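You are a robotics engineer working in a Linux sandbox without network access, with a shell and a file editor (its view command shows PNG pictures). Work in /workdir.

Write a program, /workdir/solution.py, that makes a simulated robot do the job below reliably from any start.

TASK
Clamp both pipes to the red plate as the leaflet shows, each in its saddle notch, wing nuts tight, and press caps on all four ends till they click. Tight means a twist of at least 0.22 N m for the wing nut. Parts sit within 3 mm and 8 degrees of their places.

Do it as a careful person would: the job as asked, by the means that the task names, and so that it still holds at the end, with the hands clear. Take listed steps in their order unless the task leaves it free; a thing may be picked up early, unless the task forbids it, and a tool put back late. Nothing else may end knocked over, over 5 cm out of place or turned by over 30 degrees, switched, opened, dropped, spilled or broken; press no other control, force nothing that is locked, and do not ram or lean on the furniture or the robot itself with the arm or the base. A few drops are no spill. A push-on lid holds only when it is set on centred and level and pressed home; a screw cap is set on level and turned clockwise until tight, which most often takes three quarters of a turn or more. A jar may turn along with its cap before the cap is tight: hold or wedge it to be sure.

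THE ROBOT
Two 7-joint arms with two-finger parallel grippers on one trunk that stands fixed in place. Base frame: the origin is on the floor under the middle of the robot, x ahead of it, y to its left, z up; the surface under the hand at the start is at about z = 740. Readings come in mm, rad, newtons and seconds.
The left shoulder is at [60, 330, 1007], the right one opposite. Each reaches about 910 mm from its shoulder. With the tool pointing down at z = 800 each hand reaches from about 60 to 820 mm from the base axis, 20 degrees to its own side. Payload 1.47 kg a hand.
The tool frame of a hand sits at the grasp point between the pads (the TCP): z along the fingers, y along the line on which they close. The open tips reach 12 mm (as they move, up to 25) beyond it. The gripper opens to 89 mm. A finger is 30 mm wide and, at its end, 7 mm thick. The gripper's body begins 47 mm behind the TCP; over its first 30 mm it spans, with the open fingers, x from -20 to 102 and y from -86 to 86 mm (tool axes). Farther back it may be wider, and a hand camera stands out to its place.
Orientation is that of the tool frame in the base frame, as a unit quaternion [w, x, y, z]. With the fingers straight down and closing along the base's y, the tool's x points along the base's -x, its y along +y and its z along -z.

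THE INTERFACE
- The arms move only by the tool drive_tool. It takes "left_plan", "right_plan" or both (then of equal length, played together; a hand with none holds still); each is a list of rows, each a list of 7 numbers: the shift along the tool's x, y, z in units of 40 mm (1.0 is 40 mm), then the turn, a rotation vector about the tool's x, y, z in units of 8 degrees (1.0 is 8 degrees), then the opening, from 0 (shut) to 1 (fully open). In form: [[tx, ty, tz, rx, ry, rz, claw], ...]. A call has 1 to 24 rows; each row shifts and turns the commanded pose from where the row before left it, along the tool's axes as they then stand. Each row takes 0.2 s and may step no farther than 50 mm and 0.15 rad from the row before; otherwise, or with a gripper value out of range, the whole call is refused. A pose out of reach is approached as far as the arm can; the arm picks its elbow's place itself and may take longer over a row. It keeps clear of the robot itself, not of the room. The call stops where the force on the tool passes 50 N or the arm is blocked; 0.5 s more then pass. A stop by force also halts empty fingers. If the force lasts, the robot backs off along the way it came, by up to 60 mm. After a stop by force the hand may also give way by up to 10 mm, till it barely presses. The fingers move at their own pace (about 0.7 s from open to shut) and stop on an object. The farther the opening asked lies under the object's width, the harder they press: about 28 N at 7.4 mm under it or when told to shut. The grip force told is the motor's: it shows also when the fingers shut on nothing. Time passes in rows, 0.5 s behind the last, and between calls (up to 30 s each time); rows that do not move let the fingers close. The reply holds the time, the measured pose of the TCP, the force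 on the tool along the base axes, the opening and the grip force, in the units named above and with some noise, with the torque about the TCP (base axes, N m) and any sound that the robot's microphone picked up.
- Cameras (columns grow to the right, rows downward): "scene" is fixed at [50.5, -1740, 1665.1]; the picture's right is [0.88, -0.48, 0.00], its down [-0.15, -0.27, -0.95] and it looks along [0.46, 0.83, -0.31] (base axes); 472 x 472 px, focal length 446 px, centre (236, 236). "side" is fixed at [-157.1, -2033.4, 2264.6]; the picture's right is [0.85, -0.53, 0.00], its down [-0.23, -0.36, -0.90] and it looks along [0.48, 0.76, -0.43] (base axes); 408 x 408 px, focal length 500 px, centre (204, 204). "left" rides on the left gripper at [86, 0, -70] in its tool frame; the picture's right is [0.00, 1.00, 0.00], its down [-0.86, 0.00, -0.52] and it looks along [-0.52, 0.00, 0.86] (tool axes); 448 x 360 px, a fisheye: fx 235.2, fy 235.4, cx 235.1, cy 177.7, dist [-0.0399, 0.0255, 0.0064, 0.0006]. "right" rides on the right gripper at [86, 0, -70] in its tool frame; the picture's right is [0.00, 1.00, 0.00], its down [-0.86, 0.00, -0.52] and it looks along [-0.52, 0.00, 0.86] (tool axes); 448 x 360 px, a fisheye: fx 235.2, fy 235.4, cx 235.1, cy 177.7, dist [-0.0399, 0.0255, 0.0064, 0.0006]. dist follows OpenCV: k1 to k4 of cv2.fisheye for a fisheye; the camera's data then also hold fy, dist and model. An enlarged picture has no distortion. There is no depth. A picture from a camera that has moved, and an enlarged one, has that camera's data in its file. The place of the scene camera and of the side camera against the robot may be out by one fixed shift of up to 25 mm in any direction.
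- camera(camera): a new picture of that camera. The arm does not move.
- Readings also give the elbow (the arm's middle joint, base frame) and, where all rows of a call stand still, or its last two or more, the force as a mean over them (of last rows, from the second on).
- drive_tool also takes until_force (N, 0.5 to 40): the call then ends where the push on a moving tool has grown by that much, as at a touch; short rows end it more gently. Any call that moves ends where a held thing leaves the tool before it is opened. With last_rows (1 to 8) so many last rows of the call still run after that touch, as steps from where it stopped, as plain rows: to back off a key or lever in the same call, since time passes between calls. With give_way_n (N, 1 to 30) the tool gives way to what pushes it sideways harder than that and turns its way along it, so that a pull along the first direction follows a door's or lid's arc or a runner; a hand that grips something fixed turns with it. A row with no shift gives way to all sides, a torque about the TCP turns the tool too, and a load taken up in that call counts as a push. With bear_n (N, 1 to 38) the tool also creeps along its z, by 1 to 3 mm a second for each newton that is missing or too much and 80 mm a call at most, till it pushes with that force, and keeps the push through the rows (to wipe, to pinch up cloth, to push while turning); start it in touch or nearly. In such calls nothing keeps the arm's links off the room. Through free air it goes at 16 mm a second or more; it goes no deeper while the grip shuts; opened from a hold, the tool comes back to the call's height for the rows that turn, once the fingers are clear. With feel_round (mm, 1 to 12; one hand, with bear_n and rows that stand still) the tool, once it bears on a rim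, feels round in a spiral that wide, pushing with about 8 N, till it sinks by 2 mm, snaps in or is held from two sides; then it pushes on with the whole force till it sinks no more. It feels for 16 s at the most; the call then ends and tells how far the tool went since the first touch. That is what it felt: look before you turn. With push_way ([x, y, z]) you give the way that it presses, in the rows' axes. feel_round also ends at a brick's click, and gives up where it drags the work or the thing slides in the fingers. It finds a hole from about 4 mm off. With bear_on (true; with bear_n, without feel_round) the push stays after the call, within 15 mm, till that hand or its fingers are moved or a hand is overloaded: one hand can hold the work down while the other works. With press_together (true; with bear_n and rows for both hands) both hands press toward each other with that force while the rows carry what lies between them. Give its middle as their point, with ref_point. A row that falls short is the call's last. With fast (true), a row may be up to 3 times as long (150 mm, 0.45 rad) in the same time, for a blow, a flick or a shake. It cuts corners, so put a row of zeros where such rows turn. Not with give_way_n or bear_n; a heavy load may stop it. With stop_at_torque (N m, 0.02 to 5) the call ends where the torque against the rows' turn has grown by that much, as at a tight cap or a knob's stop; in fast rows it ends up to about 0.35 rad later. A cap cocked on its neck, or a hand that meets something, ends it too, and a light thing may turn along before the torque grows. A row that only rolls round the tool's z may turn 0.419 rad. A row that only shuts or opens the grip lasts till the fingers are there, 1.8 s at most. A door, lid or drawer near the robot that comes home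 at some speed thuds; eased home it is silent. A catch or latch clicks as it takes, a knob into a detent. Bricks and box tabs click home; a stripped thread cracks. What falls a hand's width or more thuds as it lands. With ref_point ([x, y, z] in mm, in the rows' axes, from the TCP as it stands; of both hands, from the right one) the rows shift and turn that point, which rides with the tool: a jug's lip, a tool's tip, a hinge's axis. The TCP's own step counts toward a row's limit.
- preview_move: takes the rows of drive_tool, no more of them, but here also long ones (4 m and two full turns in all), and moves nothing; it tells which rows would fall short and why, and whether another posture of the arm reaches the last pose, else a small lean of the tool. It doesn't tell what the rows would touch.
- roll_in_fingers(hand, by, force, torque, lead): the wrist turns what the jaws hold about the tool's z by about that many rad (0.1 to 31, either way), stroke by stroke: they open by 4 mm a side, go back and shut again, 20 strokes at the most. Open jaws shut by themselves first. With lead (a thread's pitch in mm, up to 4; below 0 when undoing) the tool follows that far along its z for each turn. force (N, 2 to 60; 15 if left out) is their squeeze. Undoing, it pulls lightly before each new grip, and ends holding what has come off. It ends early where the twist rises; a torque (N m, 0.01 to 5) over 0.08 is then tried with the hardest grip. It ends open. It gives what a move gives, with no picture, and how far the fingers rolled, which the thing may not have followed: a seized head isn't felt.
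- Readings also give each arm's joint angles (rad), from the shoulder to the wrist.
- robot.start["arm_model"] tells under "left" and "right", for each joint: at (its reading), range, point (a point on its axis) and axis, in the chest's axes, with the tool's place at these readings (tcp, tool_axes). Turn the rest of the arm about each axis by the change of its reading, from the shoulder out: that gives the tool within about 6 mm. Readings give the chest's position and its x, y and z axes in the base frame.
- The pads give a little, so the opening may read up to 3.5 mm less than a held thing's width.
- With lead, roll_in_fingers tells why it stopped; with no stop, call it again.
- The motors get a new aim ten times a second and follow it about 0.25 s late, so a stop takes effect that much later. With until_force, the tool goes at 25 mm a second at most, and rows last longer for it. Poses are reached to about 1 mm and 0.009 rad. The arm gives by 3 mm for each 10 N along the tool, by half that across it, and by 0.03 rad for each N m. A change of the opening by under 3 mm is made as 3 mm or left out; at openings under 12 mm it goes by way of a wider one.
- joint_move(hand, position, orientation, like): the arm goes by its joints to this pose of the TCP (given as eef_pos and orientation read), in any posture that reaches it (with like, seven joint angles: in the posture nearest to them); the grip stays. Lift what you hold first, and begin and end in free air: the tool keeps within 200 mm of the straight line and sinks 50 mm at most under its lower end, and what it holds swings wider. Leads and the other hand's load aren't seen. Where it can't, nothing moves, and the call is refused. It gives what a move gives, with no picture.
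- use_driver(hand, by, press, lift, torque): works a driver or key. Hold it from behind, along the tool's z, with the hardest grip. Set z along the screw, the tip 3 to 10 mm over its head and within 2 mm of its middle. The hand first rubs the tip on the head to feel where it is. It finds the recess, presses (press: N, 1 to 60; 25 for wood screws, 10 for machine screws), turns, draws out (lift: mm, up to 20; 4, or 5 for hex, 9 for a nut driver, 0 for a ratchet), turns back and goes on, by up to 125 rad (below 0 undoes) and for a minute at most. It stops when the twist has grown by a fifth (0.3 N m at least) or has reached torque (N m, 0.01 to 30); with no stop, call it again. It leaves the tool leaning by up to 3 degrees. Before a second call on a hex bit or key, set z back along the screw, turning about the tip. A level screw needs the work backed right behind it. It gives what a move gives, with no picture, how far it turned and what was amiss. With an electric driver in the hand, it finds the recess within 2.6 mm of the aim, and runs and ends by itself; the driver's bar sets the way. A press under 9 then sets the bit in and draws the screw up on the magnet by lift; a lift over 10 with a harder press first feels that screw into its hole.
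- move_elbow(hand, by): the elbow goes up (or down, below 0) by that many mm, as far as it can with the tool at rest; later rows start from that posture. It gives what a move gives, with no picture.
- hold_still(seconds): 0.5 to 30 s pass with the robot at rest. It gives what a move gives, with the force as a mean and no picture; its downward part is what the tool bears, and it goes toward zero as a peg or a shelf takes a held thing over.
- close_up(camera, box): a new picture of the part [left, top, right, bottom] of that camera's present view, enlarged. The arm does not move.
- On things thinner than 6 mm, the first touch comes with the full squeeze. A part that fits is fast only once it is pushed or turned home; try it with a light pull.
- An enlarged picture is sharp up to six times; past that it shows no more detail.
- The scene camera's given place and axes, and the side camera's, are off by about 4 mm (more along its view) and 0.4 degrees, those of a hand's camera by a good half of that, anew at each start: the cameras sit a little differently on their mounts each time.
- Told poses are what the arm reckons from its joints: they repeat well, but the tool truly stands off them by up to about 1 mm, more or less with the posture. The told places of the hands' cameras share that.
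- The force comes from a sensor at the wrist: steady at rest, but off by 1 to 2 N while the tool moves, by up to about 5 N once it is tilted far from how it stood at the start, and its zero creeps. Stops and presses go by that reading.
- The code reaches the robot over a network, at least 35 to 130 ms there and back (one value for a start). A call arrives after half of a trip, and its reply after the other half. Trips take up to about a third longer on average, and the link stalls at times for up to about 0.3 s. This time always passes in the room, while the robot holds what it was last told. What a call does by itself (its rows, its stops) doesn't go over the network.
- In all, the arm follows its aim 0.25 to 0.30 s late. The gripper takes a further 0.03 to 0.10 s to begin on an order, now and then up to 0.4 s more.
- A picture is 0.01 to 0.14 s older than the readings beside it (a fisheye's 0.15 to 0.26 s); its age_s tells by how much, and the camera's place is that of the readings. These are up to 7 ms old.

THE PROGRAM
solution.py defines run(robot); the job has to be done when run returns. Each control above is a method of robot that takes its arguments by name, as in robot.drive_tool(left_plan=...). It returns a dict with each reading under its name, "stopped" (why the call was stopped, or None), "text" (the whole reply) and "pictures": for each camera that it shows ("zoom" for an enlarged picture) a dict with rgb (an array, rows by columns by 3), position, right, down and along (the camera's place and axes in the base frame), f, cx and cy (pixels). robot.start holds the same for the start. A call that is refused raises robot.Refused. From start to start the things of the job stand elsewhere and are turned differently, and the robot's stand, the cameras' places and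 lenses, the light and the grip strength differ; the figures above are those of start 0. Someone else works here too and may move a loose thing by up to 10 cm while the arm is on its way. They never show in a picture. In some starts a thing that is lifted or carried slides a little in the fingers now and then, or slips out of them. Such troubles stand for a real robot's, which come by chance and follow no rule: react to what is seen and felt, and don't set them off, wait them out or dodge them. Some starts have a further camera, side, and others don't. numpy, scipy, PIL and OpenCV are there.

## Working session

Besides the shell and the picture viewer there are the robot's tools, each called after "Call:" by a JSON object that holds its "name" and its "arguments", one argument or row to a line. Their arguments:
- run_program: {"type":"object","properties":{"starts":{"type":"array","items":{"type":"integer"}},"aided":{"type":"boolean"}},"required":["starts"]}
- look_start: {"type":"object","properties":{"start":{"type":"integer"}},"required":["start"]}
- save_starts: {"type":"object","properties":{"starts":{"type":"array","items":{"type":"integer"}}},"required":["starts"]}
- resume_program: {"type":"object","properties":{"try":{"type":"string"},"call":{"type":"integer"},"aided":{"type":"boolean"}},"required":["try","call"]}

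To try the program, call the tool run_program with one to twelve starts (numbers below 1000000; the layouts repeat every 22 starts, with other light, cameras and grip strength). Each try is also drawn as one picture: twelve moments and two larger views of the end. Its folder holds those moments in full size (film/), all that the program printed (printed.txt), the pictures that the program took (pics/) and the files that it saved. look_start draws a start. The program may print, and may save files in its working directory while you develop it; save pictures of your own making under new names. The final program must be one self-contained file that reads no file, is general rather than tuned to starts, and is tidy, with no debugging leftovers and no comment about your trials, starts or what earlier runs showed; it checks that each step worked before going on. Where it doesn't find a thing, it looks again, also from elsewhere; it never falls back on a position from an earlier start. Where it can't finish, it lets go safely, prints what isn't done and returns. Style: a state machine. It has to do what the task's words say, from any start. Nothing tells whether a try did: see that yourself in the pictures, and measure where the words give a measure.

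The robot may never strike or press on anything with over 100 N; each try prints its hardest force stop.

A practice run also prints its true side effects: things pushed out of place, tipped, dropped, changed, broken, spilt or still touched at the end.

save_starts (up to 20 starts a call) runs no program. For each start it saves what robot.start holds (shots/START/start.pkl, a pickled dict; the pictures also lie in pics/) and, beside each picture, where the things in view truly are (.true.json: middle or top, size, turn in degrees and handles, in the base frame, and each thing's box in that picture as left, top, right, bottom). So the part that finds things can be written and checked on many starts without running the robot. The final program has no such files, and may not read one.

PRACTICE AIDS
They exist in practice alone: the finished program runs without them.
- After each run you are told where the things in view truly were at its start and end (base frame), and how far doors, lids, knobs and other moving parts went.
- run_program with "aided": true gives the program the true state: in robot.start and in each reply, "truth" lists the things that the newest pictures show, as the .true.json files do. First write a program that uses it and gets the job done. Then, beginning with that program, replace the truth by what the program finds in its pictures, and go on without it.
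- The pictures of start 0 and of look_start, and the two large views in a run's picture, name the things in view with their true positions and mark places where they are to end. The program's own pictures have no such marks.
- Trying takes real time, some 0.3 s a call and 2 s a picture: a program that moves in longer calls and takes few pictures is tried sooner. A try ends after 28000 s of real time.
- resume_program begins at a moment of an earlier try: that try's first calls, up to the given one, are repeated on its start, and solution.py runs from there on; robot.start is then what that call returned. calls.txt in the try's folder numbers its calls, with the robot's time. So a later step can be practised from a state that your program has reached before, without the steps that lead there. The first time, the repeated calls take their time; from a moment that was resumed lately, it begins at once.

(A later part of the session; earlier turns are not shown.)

```bash
cd /workdir; cat src/d_kinds.py
```

```text
# ---------------------------------------------------------------- the kinds of parts

# The doubt in a part's shift and turn.
ON_A_LEVEL = (6, 6, 1, 1e-6, 1e-6, 0.15)
ANYHOW = (5, 5, 5, 0.2, 0.2, 0.2)


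def patches(plan, mask, area):
    """The middles of the mask's patches of about that area; a patch of two or three times as much is split."""
    labels, count = ndimage.label(mask > 0.5)
    shares = np.bincount(labels.ravel(), minlength=count + 1) * plan.cell ** 2 / area
    middles = []
    for label in 1 + np.flatnonzero((shares[1:] > 0.3) & (shares[1:] < 3.5)):
        points = plan.points[labels == label]
        along = points @ np.linalg.eigh(np.cov(points.T))[1][:, -1]
        pieces = np.array_split(points[along.argsort()], max(1, int(shares[label] + 0.25)))
        middles += [piece.mean(axis=0) for piece in pieces]
    return middles


def bearing(vector):
    return np.arctan2(vector[1], vector[0])


def unit(vector):
    return np.asarray(vector, float) / norm(vector)


def distinct(items, alike):
    """The items, without those that are like an earlier one."""
    kept = []
    for item in items:
        if not any(alike(item, other) for other in kept):
            kept.append(item)
            yield item


class Kind:
    """What a kind of part looks like, how it comes to rest and where it can be gripped."""

    name = ''
    shapes = []
    colour = ''
    area = 0.0
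    rests = [(np.eye(4), np.pi)]    # poses on a level surface, each with the turn after which it looks the same
    pinches = []                    # lines along which the fingers can close on it: middle, direction, width
    least_score = 0.6
    spacing = 25.0                  # the least distance between two such parts
    rack_height, least_wood = 0.0, 1.0          # how high it lies on the rack, and how much wood then shows round it
    view_height, view_ahead = 170.0, 25.0       # where the camera goes for a close look

    def __init__(self):
        self.cloud = wireframe([solid for shape in self.shapes for solid in shape.solids])
        self.marks = self.shapes                # the shapes whose outline is sharp against the table
        self.telling = corners(self.shapes)     # what has to show for the part to be spotted

    @property
    def radius(self):
        return np.linalg.norm(corners(self.marks) - self.middle(np.eye(4)), axis=1).max()

    def middle(self, pose):
        return corners(self.marks, pose).mean(axis=0)

    def underside(self, pose):
        return corners(self.shapes, pose)[:, 2].min()

    def ground(self, view, point):
        """The point of the plate, the rack or the table on which a thing seen at the point would lie."""
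        plate = view.arm.plate
        wood = sample(view.mask('yellow'), view.project(point + np.r_[ring(22), ring(30)])).mean() > self.least_wood
        on_plate = over_plate(plate, along_sight(view, point, at(plate)[2]), -2)
        level, half = at(plate)[2] if on_plate else view.arm.table + self.rack_height * wood, self.middle(self.rests[0][0])[2]
        return along_sight(view, point, level + half) - (0, 0, half)

    def spot(self, plan):
        """Rough poses of such parts in the plan, each with a score."""
        found = []
        for middle in patches(plan, plan.mask(self.colour), self.area):
            ground = self.ground(plan.view, middle)
            found.append(max((recognise(plan.view, self.colour, ground, 14, self.shapes, raised(rest, ground[2]),
                                        np.arange(0, period, 10 * DEG)) for rest, period in self.rests),
                             key=lambda entry: entry[0]))
        return [(score, pose) for score, pose in found if score > self.least_score]

    def variants(self, pose):
        """The poses that a part spotted in that pose may really have."""
        return [pose]

    def seek(self, views, near, known, close):
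        """Likely poses of such a part that lies anyhow near the point, best first."""
        if close:
            found = hunt(views, self.shapes, self.colour, near, 12, near[2] + np.arange(-12, 13, 4), attitudes(22.5 * DEG), known, 64)
        else:
            found = hunt(views, self.shapes, self.colour, near, 115, views[0].arm.table + np.arange(4, 85, 8), attitudes(36 * DEG), known, 100)
        dev_note('seek', *[score for score, _ in found[:3]])
        return [self.righted(pose) for score, pose in found if score > 0.45]

    def measure(self, views, guess):
        """The exact pose of a part that lies anyhow, and how well it matches the views."""
        middle = shift(*self.middle(np.eye(4)))
        pose, support = fit([shape.moved(inv(middle)) for shape in self.marks], views, guess @ middle, ANYHOW, (5, 3, 1.5, 1))
        return self.righted(pose @ inv(middle)), support

    def right_colour(self, view, pose):
        """Whether a part in that pose shows its own colour; as a rule its outline tells that already."""
        return True

    def righted(self, pose):
        """The same pose, told with the z axis as high as the part's symmetry allows."""
        return pose

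    def settled(self, pose):
        """Roughly the pose that the part takes when it is let go while touching a level."""
        pose = self.righted(pose)
        if tilt(pose) > UPRIGHT:
            return pose
        return shift(*at(pose)[:2], self.underside(pose) - self.underside(np.eye(4))) @ turn(z=heading(pose))

    def seats(self, place):
        """The poses in which the part can be set on its place."""
        return [place, place @ turn(z=np.pi)]

    def drags(self, pose):
        """Ways to set the shut fingertips on the part's top, to draw it over the table."""
        cloud = carry(pose, self.cloud)
        top = cloud[cloud[:, 2] > cloud[:, 2].max() - 0.5]
        middle = top.mean(axis=0)
        grips = [grasp(point, quarters * np.pi / 2, 0, 0, offset, cost=6 + quarters % 2 + abs(offset) / 4 + norm(point - middle) / 10)
                 for point in distinct(sorted(top, key=lambda point: norm(point - middle)), lambda a, b: norm(a - b) < 15)
                 for quarters in (2, 0, 1, 3) for offset in (7, -7, 11, -11)]
        return [grip._replace(tool=inv(pose) @ grip.tool) for grip in grips]

    def clasps(self, pose):
        """Further grips, from several sides, for a part that lies askew or hemmed in."""
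        grips = []
        for (point, direction, width), side in itertools.product(self.pinches, (1, -1)):
            across, point = side * pose[:3, :3] @ unit(direction), carry(pose, point)
            slope = np.arcsin(np.clip(across[2], -1, 1))
            if abs(slope) < 42 * DEG:
                hand = upright(point, bearing(across) - np.pi / 2) @ turn(x=-slope)
                for lean, offset, depth in itertools.product((0, 25, 45, -18), (0, -7, 7, -11, 11), (7, 3)):
                    tool = hand @ turn(y=lean * DEG) @ shift(-offset, 0, depth - tip_reach(width))
                    short = max(0.0, self.underside(pose) + 0.6 - lowest(tool, width)) / -tool[2, 2]
                    if depth - short > (1 if depth > 5 else 2.9):
                        cost = 2 + abs(slope) / (12 * DEG) + abs(lean) / 15 + abs(offset) / 4 + (7 - depth + short) / 2
                        grips.append(Grip(inv(pose) @ tool @ shift(z=-short), width, cost))
        return grips


class Saddle(Kind):
    colour = 'green'
    area = 2500.0
    pinches = [((0, y, 6.8), direction, width) for y, direction, width in (
        (0, (0, 1, 0), 67.7), (0, (1, 0, 0), 30.2), (22, (1, 0, 0), 30.2), (-22, (1, 0, 0), 30.2), (0, (0, 0, 1), 13.6))]

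    def __init__(self, name, notches_up):
        self.name, self.notches_up = name, notches_up
        self.shapes = [saddle_shape().moved(np.eye(4) if notches_up else shift(z=SADDLE_HEIGHT) @ turn(y=np.pi))]
        super().__init__()

    def stripes(self, view, pose):
        """How unevenly the top is lit along its length: notches show as stripes."""
        along = np.linspace(-28, 28, 57)
        lines = [carry(pose, np.c_[np.full(57, x), along, np.full(57, 12.0)]) for x in (-8, 8)]
        light = np.mean([sample(view.layer('light'), view.project(line)) for line in lines], axis=0)
        return np.std(light - np.polyval(np.polyfit(along, light, 2), along)) / light.mean()

    def spot(self, plan):
        return [(score, pose) for score, pose in super().spot(plan)
                if (self.stripes(plan.view, pose) > 0.027) == self.notches_up]

    def grips(self, pose):
        top = (0, 0, SADDLE_HEIGHT)
        ends = [grasp(top, yaw, 67.7, 11, offset, cost=abs(offset) / 5) for yaw in (0, np.pi) for offset in (0, -9, 9)]
        return ends + [grasp(top, yaw, 30.2, 11 if self.notches_up else 5.5, offset, cost=1 + abs(offset) / 5)
                       for yaw in (-np.pi / 2, np.pi / 2) for offset in (0, -10, 10, -20, 20)]


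class Nut(Kind):
    name = 'wing nut'
    shapes = [nut_shape()]
    colour = 'yellow'
    area = 420.0
    on_hub, on_wings = (shift(z=z) @ turn(y=slant * DEG) @ shift(z=-10) for z, slant in ((7.5, 92), (6.8, 122)))
    rests = [(on_hub, 2 * np.pi), (np.eye(4), np.pi)]
    pinches = [((0, 0, 15), (0, 1, 0), 38.6), ((0, 0, 4), (1, 0, 0), 16.4), ((0, 0, 5.6), (0, 0, 1), 15.6)]
    least_score = 0.45
    spacing = 16.0

    def variants(self, pose):
        if tilt(pose) < UPRIGHT:
            return [pose]
        ground = shift(*carry(pose, (0, 0, 10))[:2], self.underside(pose) + 0.5) @ turn(z=bearing(pose[:3, 2]))
        return [ground @ self.on_hub, ground @ self.on_wings]

    def grips(self, pose):
        """Standing, it is taken by the tips or flats of its wings; lying flat, across its outline."""
        if tilt(pose) < UPRIGHT:
            return [grasp((0, 0, 15), yaw, 38.6, 11) for yaw in (0, np.pi)] + self.flats(7.3)
        if abs(pose[2, 1]) > 0.15 or abs(pose[2, 2]) > 0.6:
            return []
        outline, tips = self.shapes[0].corners * (0, 1, 1), self.underside(pose) + 1
        grips = [grasp((*carry(pose, (0, 0, 10))[:2], tips), bearing(pose[:3, 2]) + flip, 20, 0, offset, cost=3 + abs(offset) / 5)
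                 for flip in (np.pi / 2, -np.pi / 2) for offset in (0, -9, 9)]
        for skew in np.array([0, 12, -12, 24, -24, 55, -55, 72, -72]) * DEG:
            across, along = np.array([0, np.cos(skew), np.sin(skew)]), np.array([0, -np.sin(skew), np.cos(skew)])
            a, b = outline[np.argsort(outline @ across)[[0, -1]]]
            stagger = abs((b - a) @ along) / 2
            middle = (*carry(pose, (a + b) / 2)[:2], tips)
            grips += [grasp(middle, bearing(pose[:3, :3] @ along) + flip, (b - a) @ across, 0, offset, lean * DEG,
                            cost=abs(offset + 5) / 5 + stagger + lean / 3)
                      for flip, offset, lean in itertools.product((np.pi, 0), (-5, -10, 3, 7, 11), (0, 7))
                      if abs(offset) + stagger < 13.5]
        return [grip._replace(tool=inv(pose) @ grip.tool) for grip in grips]

    def flats(self, depth):
        return [grasp((0, 0, 20), yaw, 4.4, depth, cost=6) for yaw in (np.pi / 2, -np.pi / 2)]

    def seats(self, place):
        return [raised(place, STUD_TOP - STACK_TOP) @ turn(z=yaw * DEG) for yaw in range(0, 360, 45)]


class Cap(Kind):
    """Its frame lies in its middle, with x toward the open end."""

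    name = 'cap'
    shapes = [Shape('yellow', [carry(ALONG_X, np.r_[rod(10.45, -9.6, 9.6), rod(9.9, -10.2, 10.2)])])]
    colour = 'cap'
    area = 480.0
    rests = [(shift(z=10.5), np.pi)]
    pinches = [((0, 0, 0), direction, 21) for direction in ((0, 1, 0), (0, 1, 1), (0, 0, 1), (0, -1, 1), (1, 0, 0))]
    rack_height, least_wood = 6.5, 0.45

    def spot(self, plan):
        """Which end is open does not show from above; until it is seen, it is taken to be the far one."""
        return [(score, pose if pose[0, 0] > 0 else pose @ turn(z=np.pi)) for score, pose in super().spot(plan)]

    def right_way_round(self, view, pose):
        """Whether the end that faces the camera is open or shut as the pose has it."""
        end = np.sign((at(view.pose) - at(pose)) @ pose[:3, 0])
        inner, rim = (sample(view.layer('light'), view.project(carry(pose @ ALONG_X, ring(radius, 10 * end, 36))))
                      for radius in (6.5, 8.9))
        dev_note('mouth', end, float(np.median(np.abs(np.log(inner / rim)))))
        return (np.median(np.abs(np.log(inner / rim))) > 0.05) == (end > 0)

    def righted(self, pose):
        return pose @ turn(x=np.arctan2(-pose[2, 1], pose[2, 2]))

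    def grips(self, pose):
        return [grasp((0, 0, 0), yaw, 21, 5.5, offset) for yaw, offset in ((0, -9.5), (np.pi, 9.5))]

    def seats(self, place):
        return [place]


class Cover(Kind):
    name = 'cover plate'
    shapes = [Shape('any', [slab(15, 34.3, 0, COVER_HEIGHT)])]
    colour = 'plain'
    pinches = [((0, y, COVER_HEIGHT / 2), direction, width) for y, direction, width in (
        (0, (0, 1, 0), 68.6), (0, (1, 0, 0), 30), (22, (1, 0, 0), 30), (-22, (1, 0, 0), 30), (0, (0, 0, 1), 4.5))]
    face = np.array([point for point in grid((-10, 10), (-28, 28), COVER_HEIGHT, 5) if norm(point[:2]) > 9])
    least_score = 0.62
    rack_height, least_wood = 15.5, 0.04

    def __init__(self):
        super().__init__()
        self.marks = [Shape('any', [outline]) for outline in (slab(14.85, 34.05, COVER_HEIGHT, COVER_HEIGHT),
                                                              ring(4.7, COVER_HEIGHT))]

    def spot(self, plan):
        """Steel may look like the table, so a cover is found by its dark hole, its straight edges and its even top."""
        view = plan.view
        light = np.log(plan.redraw(view.layer('light')) + 0.02)
        hole = cv2.GaussianBlur(light, (0, 0), 7 / plan.cell) - cv2.GaussianBlur(light, (0, 0), 2 / plan.cell)
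        peaks = (hole == ndimage.maximum_filter(hole, 9)) & (hole > 0.15) & plan.valid
        plain, found = view.mask('plain'), []
        for point in plan.points[peaks]:
            ground = shift(*self.ground(view, point))
            rim = view.project(self.middle(ground) + ring(10))
            shade = sample(view.layer('light'), np.r_[view.project([self.middle(ground)]), rim])
            if sample(plain, rim).mean() > 0.85 and shade[0] < 0.8 * shade[1:].min():
                poses = [ground @ turn(z=yaw) for yaw in np.arange(0, 180, 3) * DEG]
                pose = max(poses, key=lambda pose: self.edged(view, pose))
                found.append((self.edged(view, pose) - 2.5 * max(0, self.mottled(view, pose) - 0.06), pose))
        return [(score, pose) for score, pose in found if score > self.least_score]

    def edged(self, view, pose):
        """How clearly the picture changes across the edges of a cover in that pose."""
        points = [(x, y, COVER_HEIGHT) for x in (-15, 15) for y in np.linspace(-30, 30, 11)]
        points += [(x, y, COVER_HEIGHT) for y in (-34.3, 34.3) for x in np.linspace(-11, 11, 4)]
        outward = np.array(points) * (np.abs(points) >= (15, 34, np.inf)) / (15, 34.3, 1)
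        shades = np.array([[sample(channel, view.project(carry(pose, points + outward * offset)))
                            for channel in cv2.split(view.balanced())] for offset in (-3, -1, 1, 3)])
        return float(np.tanh(np.abs(shades[1:] - shades[0]).mean(axis=1).max(axis=0) / 0.11).mean())

    def mottled(self, view, pose):
        """How unevenly the top of a cover in that pose is lit."""
        light = np.log(sample(view.layer('light'), view.project(carry(pose, self.face))) + 0.02)
        return float(np.std(light - self.face @ np.linalg.lstsq(self.face, light, rcond=None)[0]))

    def right_colour(self, view, pose):
        """A saddle has the same outline, but is green."""
        dev_note('green', float(sample(view.mask('green'), view.project(carry(pose, self.face))).mean()))
        return sample(view.mask('green'), view.project(carry(pose, self.face))).mean() < 0.6

    def righted(self, pose):
        return pose if pose[2, 2] > 0 else pose @ shift(z=COVER_HEIGHT) @ turn(y=np.pi)

    def grips(self, pose):
        return [grasp((0, 0, COVER_HEIGHT), quarters * np.pi / 2, 30 if quarters % 2 else 68.6, depth,
                      cost=quarters % 2 + 2 * (7 - depth)) for quarters in range(4) for depth in (7, 4.4)]


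class Pipe(Kind):
    spacing = 2000.0
    view_height, view_ahead = 270.0, 70.0

    def __init__(self, name, half_span, depth, bend, holds):
        self.name, self.half_span, self.depth, self.holds = name, half_span, depth, holds
        self.shapes = pipe_shapes(half_span, depth, bend)
        super().__init__()
        self.marks = self.shapes[:1]
        self.telling = block((-10, 70), (-half_span - 16, half_span + 16), (0,))

    def hexagons(self, pose):
        return carry(pose, [(0, self.half_span, 0), (0, -self.half_span, 0)])

    def pairs(self, brass):
        """The poses that put the pipe's hexagons on two of the points."""
        return [shift(*(a + b) / 2) @ turn(z=bearing(b - a) - np.pi / 2) @ turn(x=np.arcsin(unit(b - a)[2]))
                for a, b in itertools.permutations(brass, 2) if abs(norm(b - a) - 2 * self.half_span) < 7]

    def spot(self, plan):
        """A pipe is a pair of brass hexagons, the right way apart, with a shiny leg behind each."""
        view = plan.view
        brass = [along_sight(view, point, view.arm.table + 13) for point in patches(plan, plan.mask('yellow'), 450)]
        poses = [raised(pose, -2) @ turn(y=3 / self.depth) for pose in self.pairs(brass)]
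        found = [(min(self.shiny(view, pose, side) for side in (-1, 1)), pose) for pose in poses]
        return [(score, pose) for score, pose in found if score > self.least_score]

    def shiny(self, view, pose, side):
        """The share of a leg that shows brighter than what lies beside it."""
        across = np.arange(-16, 17, 2.0)
        points = carry(pose, [(x, side * self.half_span + y, 0) for x in np.linspace(15, 100, 10) for y in across])
        shade = sample(view.layer('steel'), view.project(points)).reshape(10, -1)
        seen = view.shows(points).reshape(10, -1).all(axis=1)
        shines = shade[:, 3:-3].max(axis=1) > 1.25 * np.maximum(shade[:, 0], shade[:, -1])
        return shines[seen].sum() / max(seen.sum(), 4)

    def seek(self, views, near, known, close):
        """The hexagons are found in space first, and then the slope of the legs."""
        table, others, brass = views[0].arm.table, cKDTree(known), []
        masks = [cv2.GaussianBlur(view.mask('yellow'), (0, 0), 6 * view.focal[0] / norm(at(view.pose) - near)) for view in views]
        for view in views:
            plan = Plan(view, table + 35, near[:2] - 220, near[:2] + 220, 1.5)
            for point in patches(plan, plan.mask('yellow'), 400):
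                sight = along_sight(view, point, table + np.arange(8, 100.0)[:, None])
                votes = np.mean([sample(mask, other.project(sight)) for other, mask in zip(views, masks)], axis=0)
                brass.append((votes.max(), sight[votes.argmax()]))
        brass = [point for votes, point in sorted(brass, key=lambda entry: -entry[0])
                 if votes > 0.4 and others.query(point)[0] > 12]
        poses = [pose @ turn(y=slope * DEG) for pose in self.pairs(list(distinct(brass, lambda a, b: norm(a - b) < 12)))
                 for slope in range(-30, 31, 3)]
        found = [(np.mean([agreement(self.shapes[1:], view, pose, 3) for view in views]), pose)
                 for pose in poses if self.underside(pose) > table - 6]
        found.sort(key=lambda entry: -entry[0])
        dev_note('seek', len(brass), *[float(score) for score, _ in found[:3]])
        return [pose for score, pose in found]

    def measure(self, views, guess):
        pose, support = fit(self.shapes, views, guess, (4, 4, 4, 0.05, 0.05, 0.05), (4, 2, 1))
        return pose, (2 * support + np.mean([agreement(self.marks, view, pose, 1) for view in views])) / 3

    def drags(self, pose):
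        return []

    def grips(self, pose):
        return [grasp((x, side * self.half_span, 0), np.pi, 16, 7, lean=lean * DEG, cost=cost)
                for side in (1, -1) for cost, x in enumerate(self.holds) for lean in (0, 15, 30)]

    def seats(self, place):
        return [place]


UPRIGHT = 35 * DEG      # tilted less, a part falls back onto its foot
LOWER, UPPER = Saddle('lower saddle', True), Saddle('upper saddle', False)
INNER, OUTER = Pipe('inner pipe', 65, 140, 30, (36,)), Pipe('outer pipe', 105, 180.6, 48, (110, 32))
COVER, NUT, CAP = Cover(), Nut(), Cap()
PIPES = (INNER, OUTER)
KINDS = (INNER, OUTER, LOWER, UPPER, COVER, CAP, NUT)


class Part:
    """A part in a pose, spotted with that score from that far away; view is the close picture that it was measured in."""

    def __init__(self, kind, pose, score=1.0, distance=0.0, view=None):
        self.kind, self.pose, self.score, self.distance, self.view = kind, pose, score, distance, view

    @property
    def cloud(self):
        return carry(self.pose, self.kind.cloud)

    @property
    def middle(self):
        return self.kind.middle(self.pose)

    @property
    def doubtful(self):
        return self.score < self.kind.least_score + 0.15

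    def seen_by(self, arm):
        return self.view is not None and self.view.arm is arm


# A kind of part and its place on the plate.
Step = namedtuple('Step', 'kind place')

PIPE_PLACE = shift(-117.5, 0, 17)
CAP_ON_TOP = 21.35      # how far above a hexagon's middle that of a cap lies when it rests on it
CAP_HOME = -18.7        # from the middle of a hexagon to that of its cap
CLEAR_THE_WAY = Step(None, None)
STEPS = ([Step(LOWER, raised(stud, PAD_TOP)) for stud in STUDS]
         + [Step(INNER, PIPE_PLACE), Step(OUTER, PIPE_PLACE)]
         + [Step(UPPER, raised(stud, STACK_TOP - COVER_HEIGHT - SADDLE_HEIGHT)) for stud in STUDS]
         + [Step(COVER, raised(stud, STACK_TOP - COVER_HEIGHT)) for stud in STUDS]
         + [Step(NUT, raised(stud, STACK_TOP)) for stud in STUDS]
         + [Step(CAP, PIPE_PLACE @ shift(CAP_HOME, y)) for y in (105, 65, -65, -105)])
FINISHED_CLOUD = np.vstack([carry(step.place, step.kind.cloud) for step in STEPS])
```

```bash
cd /workdir; cat src/e_bench.py
```

```text
# ---------------------------------------------------------------- the bench

TABLE_TINT = (0.9, 1.0, 1.06)
TRAVEL_HEIGHT = 125.0
FRONT = -190.0      # how far before the plate's middle a part may be put
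LEAFLET_CLOUD = grid((0, 150), (-212, 212), 0, 6) @ [[1, 0, 260 / 150], [0, 1, 0], [0, 0, 1]]


def find_plate(view):
    """A rough pose of the plate from the red patch in the view; its size tells its height."""
    level = 766.0
    for _ in range(2):
        plan = Plan(view, level, (350, -350), (850, 350), 2.0)
        patch = plan.largest(plan.mask('red') > 0.5)[:, :2].astype(np.float32)
        if len(patch) < 5000:
            return None
        middle, sides, angle = cv2.minAreaRect(patch)
        scale = 270.2 / max(sides)
        eye = at(view.pose)
        centre = eye + (np.r_[middle, level] - eye) * scale
        level = centre[2]
    if abs(min(sides) * scale - 177) > 10:
        return None
    return shift(*centre) @ turn(z=(angle * DEG + np.pi / 4) % (np.pi / 2) - np.pi / 4)


def find_leaflet(view):
    """The pose of the middle of the leaflet's foot, from the white margin along it."""
    margin = [Shape('paper', [block((0, 15), (-212, 212), (0,))])]
    score, foot = recognise(view, 'paper', carry(view.arm.plate, (150, 0, 0)), np.array([110, 250]), margin,
                            shift(z=view.arm.table), np.arange(-16, 17, 2) * DEG, 3.0)
    return foot if score > 0.15 else None


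def calibrate(arm, plate, height):
    """Measure the plate and the camera's true seat on the hand, from pictures of the plate and the fingers."""
    views = []
    for twist in (130, 45, -45, -130):
        point = carry(plate, (-20, 0, height))
        arm.move(arm.within_reach(upright(point, arm.easy_yaw(point) + arm.side * twist * DEG)))
        views.append(arm.zoom(corners(PLATE, plate)))
    plate, _ = fit(PLATE, views[:1], plate, (10, 10, 10, 1e-6, 1e-6, 0.05), (12, 6, 3))
    arm.move(upright(carry(plate, (-60, arm.side * 330, 175)), np.pi))
    sightings = list(itertools.product(views, PLATE))
    for opening in (60, 25):
        arm.grip(opening)
        arm.rest()
        fingers = finger_shape(arm.opening)
        sightings.append((arm.zoom(carry(arm.aim, fingers.corners[fingers.corners[:, 2] > -5]), 12), fingers))

    def unpack(x):
        return MOUNT @ shift(*x[:3]) @ turn(*x[3:6]), nudge(plate, np.r_[x[6:9], 0, 0, x[9]])

    def placing(x):
        mount, pose = unpack(x)
        return [inv(mount) if shape.colour == 'dark' else inv(view.tool @ mount) @ pose for view, shape in sightings]

    x, support = align(sightings, placing, (4, 4, 6, 0.01, 0.01, 0.01, 10, 10, 10, 0.03), (8, 5, 3, 2, 1.2, 1))
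    if support < 0.45:
        raise Trouble('the pictures of the plate and the fingers do not agree')
    arm.mount, arm.plate = unpack(x)


def off_sight(view, point, others):
    """How near the line of sight through the point passes to the nearest of the others."""
    eye = at(view.pose)
    return np.linalg.norm(np.cross(others - eye, (point - eye) / norm(point - eye)), axis=1).min()


class Bench:
    """What is known to lie on the table, and the ways over it."""

    def __init__(self, robot):
        self.arms = self.left, self.right = Arm(robot, 'left'), Arm(robot, 'right')
        self.leaflet = None
        self.rack = np.zeros((0, 3))
        self.loose = []
        self.mounted = []
        self.tried_grips = []

    @property
    def plate(self):
        return self.left.plate

    @property
    def table(self):
        return self.left.table

    def assembly(self):
        return np.vstack([carry(self.plate, PLATE_CLOUD), self.leaflet] + [part.cloud for part in self.mounted])

    def obstacles(self, besides=None):
        return np.vstack([self.assembly(), self.rack] + [part.cloud for part in self.loose if part is not besides])

    def parts(self, kind):
        return [part for part in self.loose if part.kind is kind]

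    def wanted(self, kind):
        """How many parts of the kind are not yet mounted."""
        return sum(step.kind is kind for step in STEPS) - sum(part.kind is kind for part in self.mounted)

    def in_the_way(self, part):
        """Whether the part has to be moved while it can still be gripped."""
        room = cKDTree(carry(self.plate, FINISHED_CLOUD)[:, :2]).query(part.middle[:2])[0]
        return room < {NUT: 60 if tilt(part.pose) > UPRIGHT else 38, COVER: 42, UPPER: 42}.get(part.kind, 0)

    def neighbours(self, parts):
        """The small loose parts that lie close to any of the parts, nearest first."""
        tree = cKDTree(np.vstack([part.cloud for part in parts]))
        room = {other: tree.query(other.cloud)[0].min() for other in self.loose
                if other not in parts and other.kind not in PIPES}
        return sorted((other for other in room if room[other] < 30), key=room.get)

    def nearest_arm(self, point):
        return self.left if point[1] > 0 else self.right

    def free_spots(self, besides, room):
        """Points of the table with so much room round them, now and when the job is done."""
        spots = carry(self.plate, grid((FRONT, 60), (-480, 480), -PLATE_HEIGHT, 20))
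        taken = [self.obstacles(besides), carry(self.plate, FINISHED_CLOUD)]
        taken += [carry(pipe.pose, grid((0, 140), (-65, 65), 0, 20)) for pipe in self.parts(INNER) + self.parts(OUTER)]
        return spots[cKDTree(np.vstack(taken)[:, :2]).query(spots[:, :2])[0] > room]

    def acquaint(self, arm, height):
        """Let the arm find the plate and calibrate its camera."""
        for x, y, z in ((600, 110, 1070), (540, 0, 1040), (650, 220, 1060)):
            arm.move(arm.within_reach(upright((x, arm.side * y, z), np.pi)), opening=FULL_OPENING)
            view = arm.look()
            plan = Plan(view, 740, (400, -300), (700, 300), 4.0)
            arm.grey = np.float32(np.median(plan.redraw(view.rgb)[plan.valid & (plan.mask('red') < 0.1)], axis=0) / TABLE_TINT)
            view.layers.clear()
            plate = find_plate(view)
            if plate is not None:
                calibrate(arm, plate, height)
                return self.touch_plate(arm)
        raise Trouble('the plate was not found')

    def touch_plate(self, arm):
        """The fingertips tell the plate's height more exactly than the camera, whose seat is set right by it."""
        tool = upright(carry(arm.plate, (-45, 0, tip_reach(0))), np.pi)
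        arm.move(at_height(tool, at(arm.aim)[2]), raised(tool, 30), opening=0)
        arm.move(raised(tool, 6), step=10)
        error = at(arm.touch_down(12))[2] - at(tool)[2]
        dev_note('plate touch', error)
        if abs(error) < 3:
            arm.plate, arm.mount = raised(arm.plate, error), raised(arm.mount, -error)
        arm.move(raised(tool, 150))

    def locate_leaflet(self, arm):
        for x, y in ((-30, 0), (-60, 80), (0, -80)):
            point = carry(arm.plate, (x, y, 310))
            arm.move(arm.within_reach(upright(point, arm.easy_yaw(point) - arm.side * 130 * DEG)), opening=FULL_OPENING)
            foot = find_leaflet(arm.look())
            if foot is not None:
                self.leaflet = carry(foot, LEAFLET_CLOUD)
                return
        raise Trouble('the leaflet was not found')

    def travel(self, arm, goal, load=None, opening=None):
        """Take the hand, and the points of its load, to the goal: over all parts and round the leaflet."""
        hang = 0 if load is None else max(at(pose)[2] - carry(pose, load)[:, 2].min() - 30 for pose in (arm.aim, goal))
        height = max(self.table + TRAVEL_HEIGHT + max(hang, 0), min(at(arm.aim)[2], at(goal)[2]))
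        up, over = (at_height(pose, max(height, at(pose)[2])) for pose in (arm.aim, goal))
        poses, paper = arm.between(up, over, 12), cKDTree(self.leaflet)
        near = any(clearance(pose, FULL_OPENING, self.leaflet) < 12
                   or load is not None and paper.query(carry(pose, load))[0].min() < 15 for pose in poses)
        front = self.leaflet[:, 0].min() - 90
        way = [up] + [shift(x=min(0, front - at(pose)[0])) @ pose for pose in (up, over) if near] + [over]
        if load is None:
            arm.move(*way, goal, opening=opening)
        else:
            poses = arm.path(way, 20, up)
            points = np.r_[load, wireframe([block(*box.T) for box in hand_boxes(arm.opening)])]
            heights = ndimage.maximum_filter1d(self.least_heights(poses, points), 3)
            heights[-1] = max(heights[-1], at(goal)[2])
            arm.move(*map(at_height, poses, heights), goal, step=22)

    def least_heights(self, poses, points):
        """How low each tool pose may lie for the points to clear everything; a load kept low cannot fall far."""
        def cells(points):
            return tuple(np.clip((points[:, :2] + (0, 1000)) / 4, 0, 499).astype(int).T)

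        things = self.obstacles()
        unboxed = [part.cloud[:, 2].max() for part in self.loose if part.kind is not CAP]
        tops = np.full((500, 500), min(max(unboxed, default=self.table), self.table + 25))
        np.maximum.at(tops, cells(things), things[:, 2])
        tops = ndimage.maximum_filter(tops, 9) + 10
        return np.array([at(pose)[2] + (tops[cells(carry(pose, points))] - carry(pose, points)[:, 2]).max() for pose in poses])

    def park(self, arm):
        """Go as far toward home as the arm's posture allows, and the rest of the way by the joints."""
        if not arm.parked:
            high = at_height(arm.aim, max(at(arm.aim)[2], self.table + 180))
            goals = (arm.home, shift(at(arm.home)[0] - at(high)[0]) @ high)
            with contextlib.suppress(Trouble):
                self.travel(arm, next((goal for goal in goals if arm.reaches(high, goal)), high))
            arm.unwind()

    def retire(self, arm):
        """Open the hand, draw it back from wherever it is, and park it."""
        if not arm.parked:
            arm.grip(arm.opening + 8)
            back = arm.aim @ shift(z=-30)
            arm.follow(arm.path([back, at_height(back, max(at(back)[2], self.table + 180))], 20))
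            arm.aim = arm.measured()
            self.park(arm)

    def call(self, arm):
        """Make room for the arm."""
        self.park(self.right if arm is self.left else self.left)

    def hover(self, arm, goal):
        """Bring the open hand as near to the goal as its reach and the leaflet allow."""
        self.call(arm)
        goal = arm.within_reach(goal)
        while clearance(goal, FULL_OPENING, self.leaflet) < 15:
            goal = shift(-10) @ goal
        if not arm.parked and not arm.reaches(goal):
            self.park(arm)
        self.travel(arm, goal, opening=FULL_OPENING)

    def overlook(self, arm, point, height):
        """Bring the camera to that height over the point, with the hand on the robot's side of it."""
        self.hover(arm, upright((point[0] - at(MOUNT)[0], point[1], self.table + height + at(MOUNT)[2]), np.pi))

    def circle(self, arm, point, span):
        """Pictures from three sides of all that lies within span of the point."""
        sighted, views = carry(MOUNT, (0, 0, np.clip(2.3 * span, 215, 420))), []
        for twist in np.copysign(115 * DEG, arm.twist(arm.aim)) * np.array([1, 0, -1]):
            self.hover(arm, upright(point, arm.easy_yaw(point) + twist) @ shift(*-sighted))
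            views.append(arm.zoom([point], span))
        return views

    def find(self, arm, kind, near, guesses):
        """A part that lies anyhow near the point, or None. The guesses are poses to be tried first."""
        known = self.lookalike_edges(kind.shapes[0].colour)

        def rough_poses():
            yield from guesses
            yield from kind.seek(self.circle(arm, near, kind.radius + 115), near, known, close=False)

        for guess in itertools.islice(distinct(rough_poses(), lambda a, b: norm(kind.middle(a) - kind.middle(b)) < 20), 3):
            middle = kind.middle(guess)
            views = self.circle(arm, middle, kind.radius + 25)
            poses = distinct([guess] + kind.seek(views, middle, known, close=True),
                             lambda a, b: gap(a, b)[0] < 8 and gap(a, b)[1] < 25 * DEG)
            fits = [kind.measure(views, pose) for pose in itertools.islice(poses, 8)]
            dev_note('fits', *[f'{support:.2f}' for _, support in fits])
            for pose, support in sorted(fits, key=lambda entry: -entry[1])[:1]:
                part = Part(kind, pose, view=views[1])
                if support > 0.45 and self.believable(part, views):
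                    return part
        return None

    def believable(self, part, views):
        """Whether each of the part's marks shows well in some view, and it is neither a known part nor a drawing."""
        others = [other.middle for other in self.loose + self.mounted if other.kind not in PIPES]
        return (all(norm(other - part.middle) > 6 for other in others)
                and cKDTree(self.leaflet).query(part.middle)[0] > 12
                and any(part.kind.right_colour(view, part.pose) for view in views)
                and all(max(agreement([mark], view, part.pose, 1) for view in views) > 0.5 for mark in part.kind.marks))

    def lookalike_edges(self, colour):
        """Points on the known things that show edges in that colour."""
        points = [self.leaflet, self.rack] + [carry(self.plate, PLATE_EDGES)] * (colour == 'any')
        return np.vstack(points + [wireframe(shape.moved(part.pose).solids) for part in self.loose + self.mounted
                                   for shape in part.kind.shapes if colour in ('any', shape.colour)])

    def survey(self, turn_number):
        """Look the whole table over; each turn does so from other places."""
        x, y = at(self.plate)[:2] + ((0, 0), (-40, 50), (30, -50))[turn_number % 3]
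        for arm in sorted(self.arms, key=lambda arm: arm.parked):
            for ahead, aside in ((140, 130), (-40, 110), (-40, 370), (140, 370)):
                self.overlook(arm, (x + ahead, y + arm.side * aside), 335)
                self.notice(arm.look())
        if not len(self.rack):
            self.rack = np.vstack([self.rack] + [carry(at_height(part.pose, self.table), grid((-31, 31), (-31, 31), 6.5, 5))
                                                 for part in self.parts(CAP) + self.parts(COVER)])

    def notice(self, view, kinds=KINDS, close=False):
        """Add the parts that show in the view; a close view overrules earlier sightings and drops the doubtful ones."""
        eye = at(view.pose)
        reach = 1.3 * (eye[2] - self.table)
        plan = Plan(view, self.table + 10, np.maximum(eye[:2] - reach, (230, -720)), eye[:2] + (reach / 3, reach), 1.5)
        for part in self.loose[:] if close else ():
            if norm((eye - part.middle)[:2]) < 0.6 * reach and view.shows(carry(part.pose, part.kind.telling), 8).all():
                part.distance = np.inf
                if part.doubtful:
                    self.loose.remove(part)
        for kind in filter(self.wanted, kinds):
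            for score, pose in sorted(kind.spot(plan), key=lambda entry: -entry[0]):
                hidden = not view.shows(carry(pose, kind.telling), 8).all()
                part = Part(kind, pose, score, norm(eye - at(pose)) + 300 * hidden)
                same = [other for other in self.loose if norm(other.middle - part.middle)
                        < (kind.spacing if other.kind is kind else min(kind.spacing, other.kind.spacing, 25))]
                if (all(type(other.kind) is type(kind) and part.distance < other.distance - 5 for other in same)
                        and off_sight(view, part.middle, self.lookalikes(kind)) > 14):
                    self.loose = [other for other in self.loose if other not in same] + [part]
        others = cKDTree(self.lookalikes(NUT))
        self.loose = [part for part in self.loose if part.kind is not NUT or others.query(part.middle)[0] > 20]
        for kind in kinds:
            surplus = sorted(self.parts(kind), key=lambda part: -part.score)[self.wanted(kind):]
            self.loose = [part for part in self.loose if not (part in surplus and part.doubtful)]

    def lookalikes(self, kind):
        """Points on things that might be mistaken for a loose part of that kind."""
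        points = [self.leaflet] + [carry(self.plate @ stud, block((0,), (0,), range(0, 50, 7))) for stud in STUDS]
        points += [part.middle for part in self.mounted]
        if kind is NUT:
            points += [part.middle + ring(14, -8, 8) for part in self.parts(CAP)]
        if kind in (NUT, CAP):
            points += [part.kind.hexagons(part.pose) for part in self.loose + self.mounted if part.kind in PIPES]
            points += [part.kind.hexagons(part.pose @ shift(CAP_HOME)) for part in self.mounted if part.kind in PIPES]
        return np.vstack(points)
```

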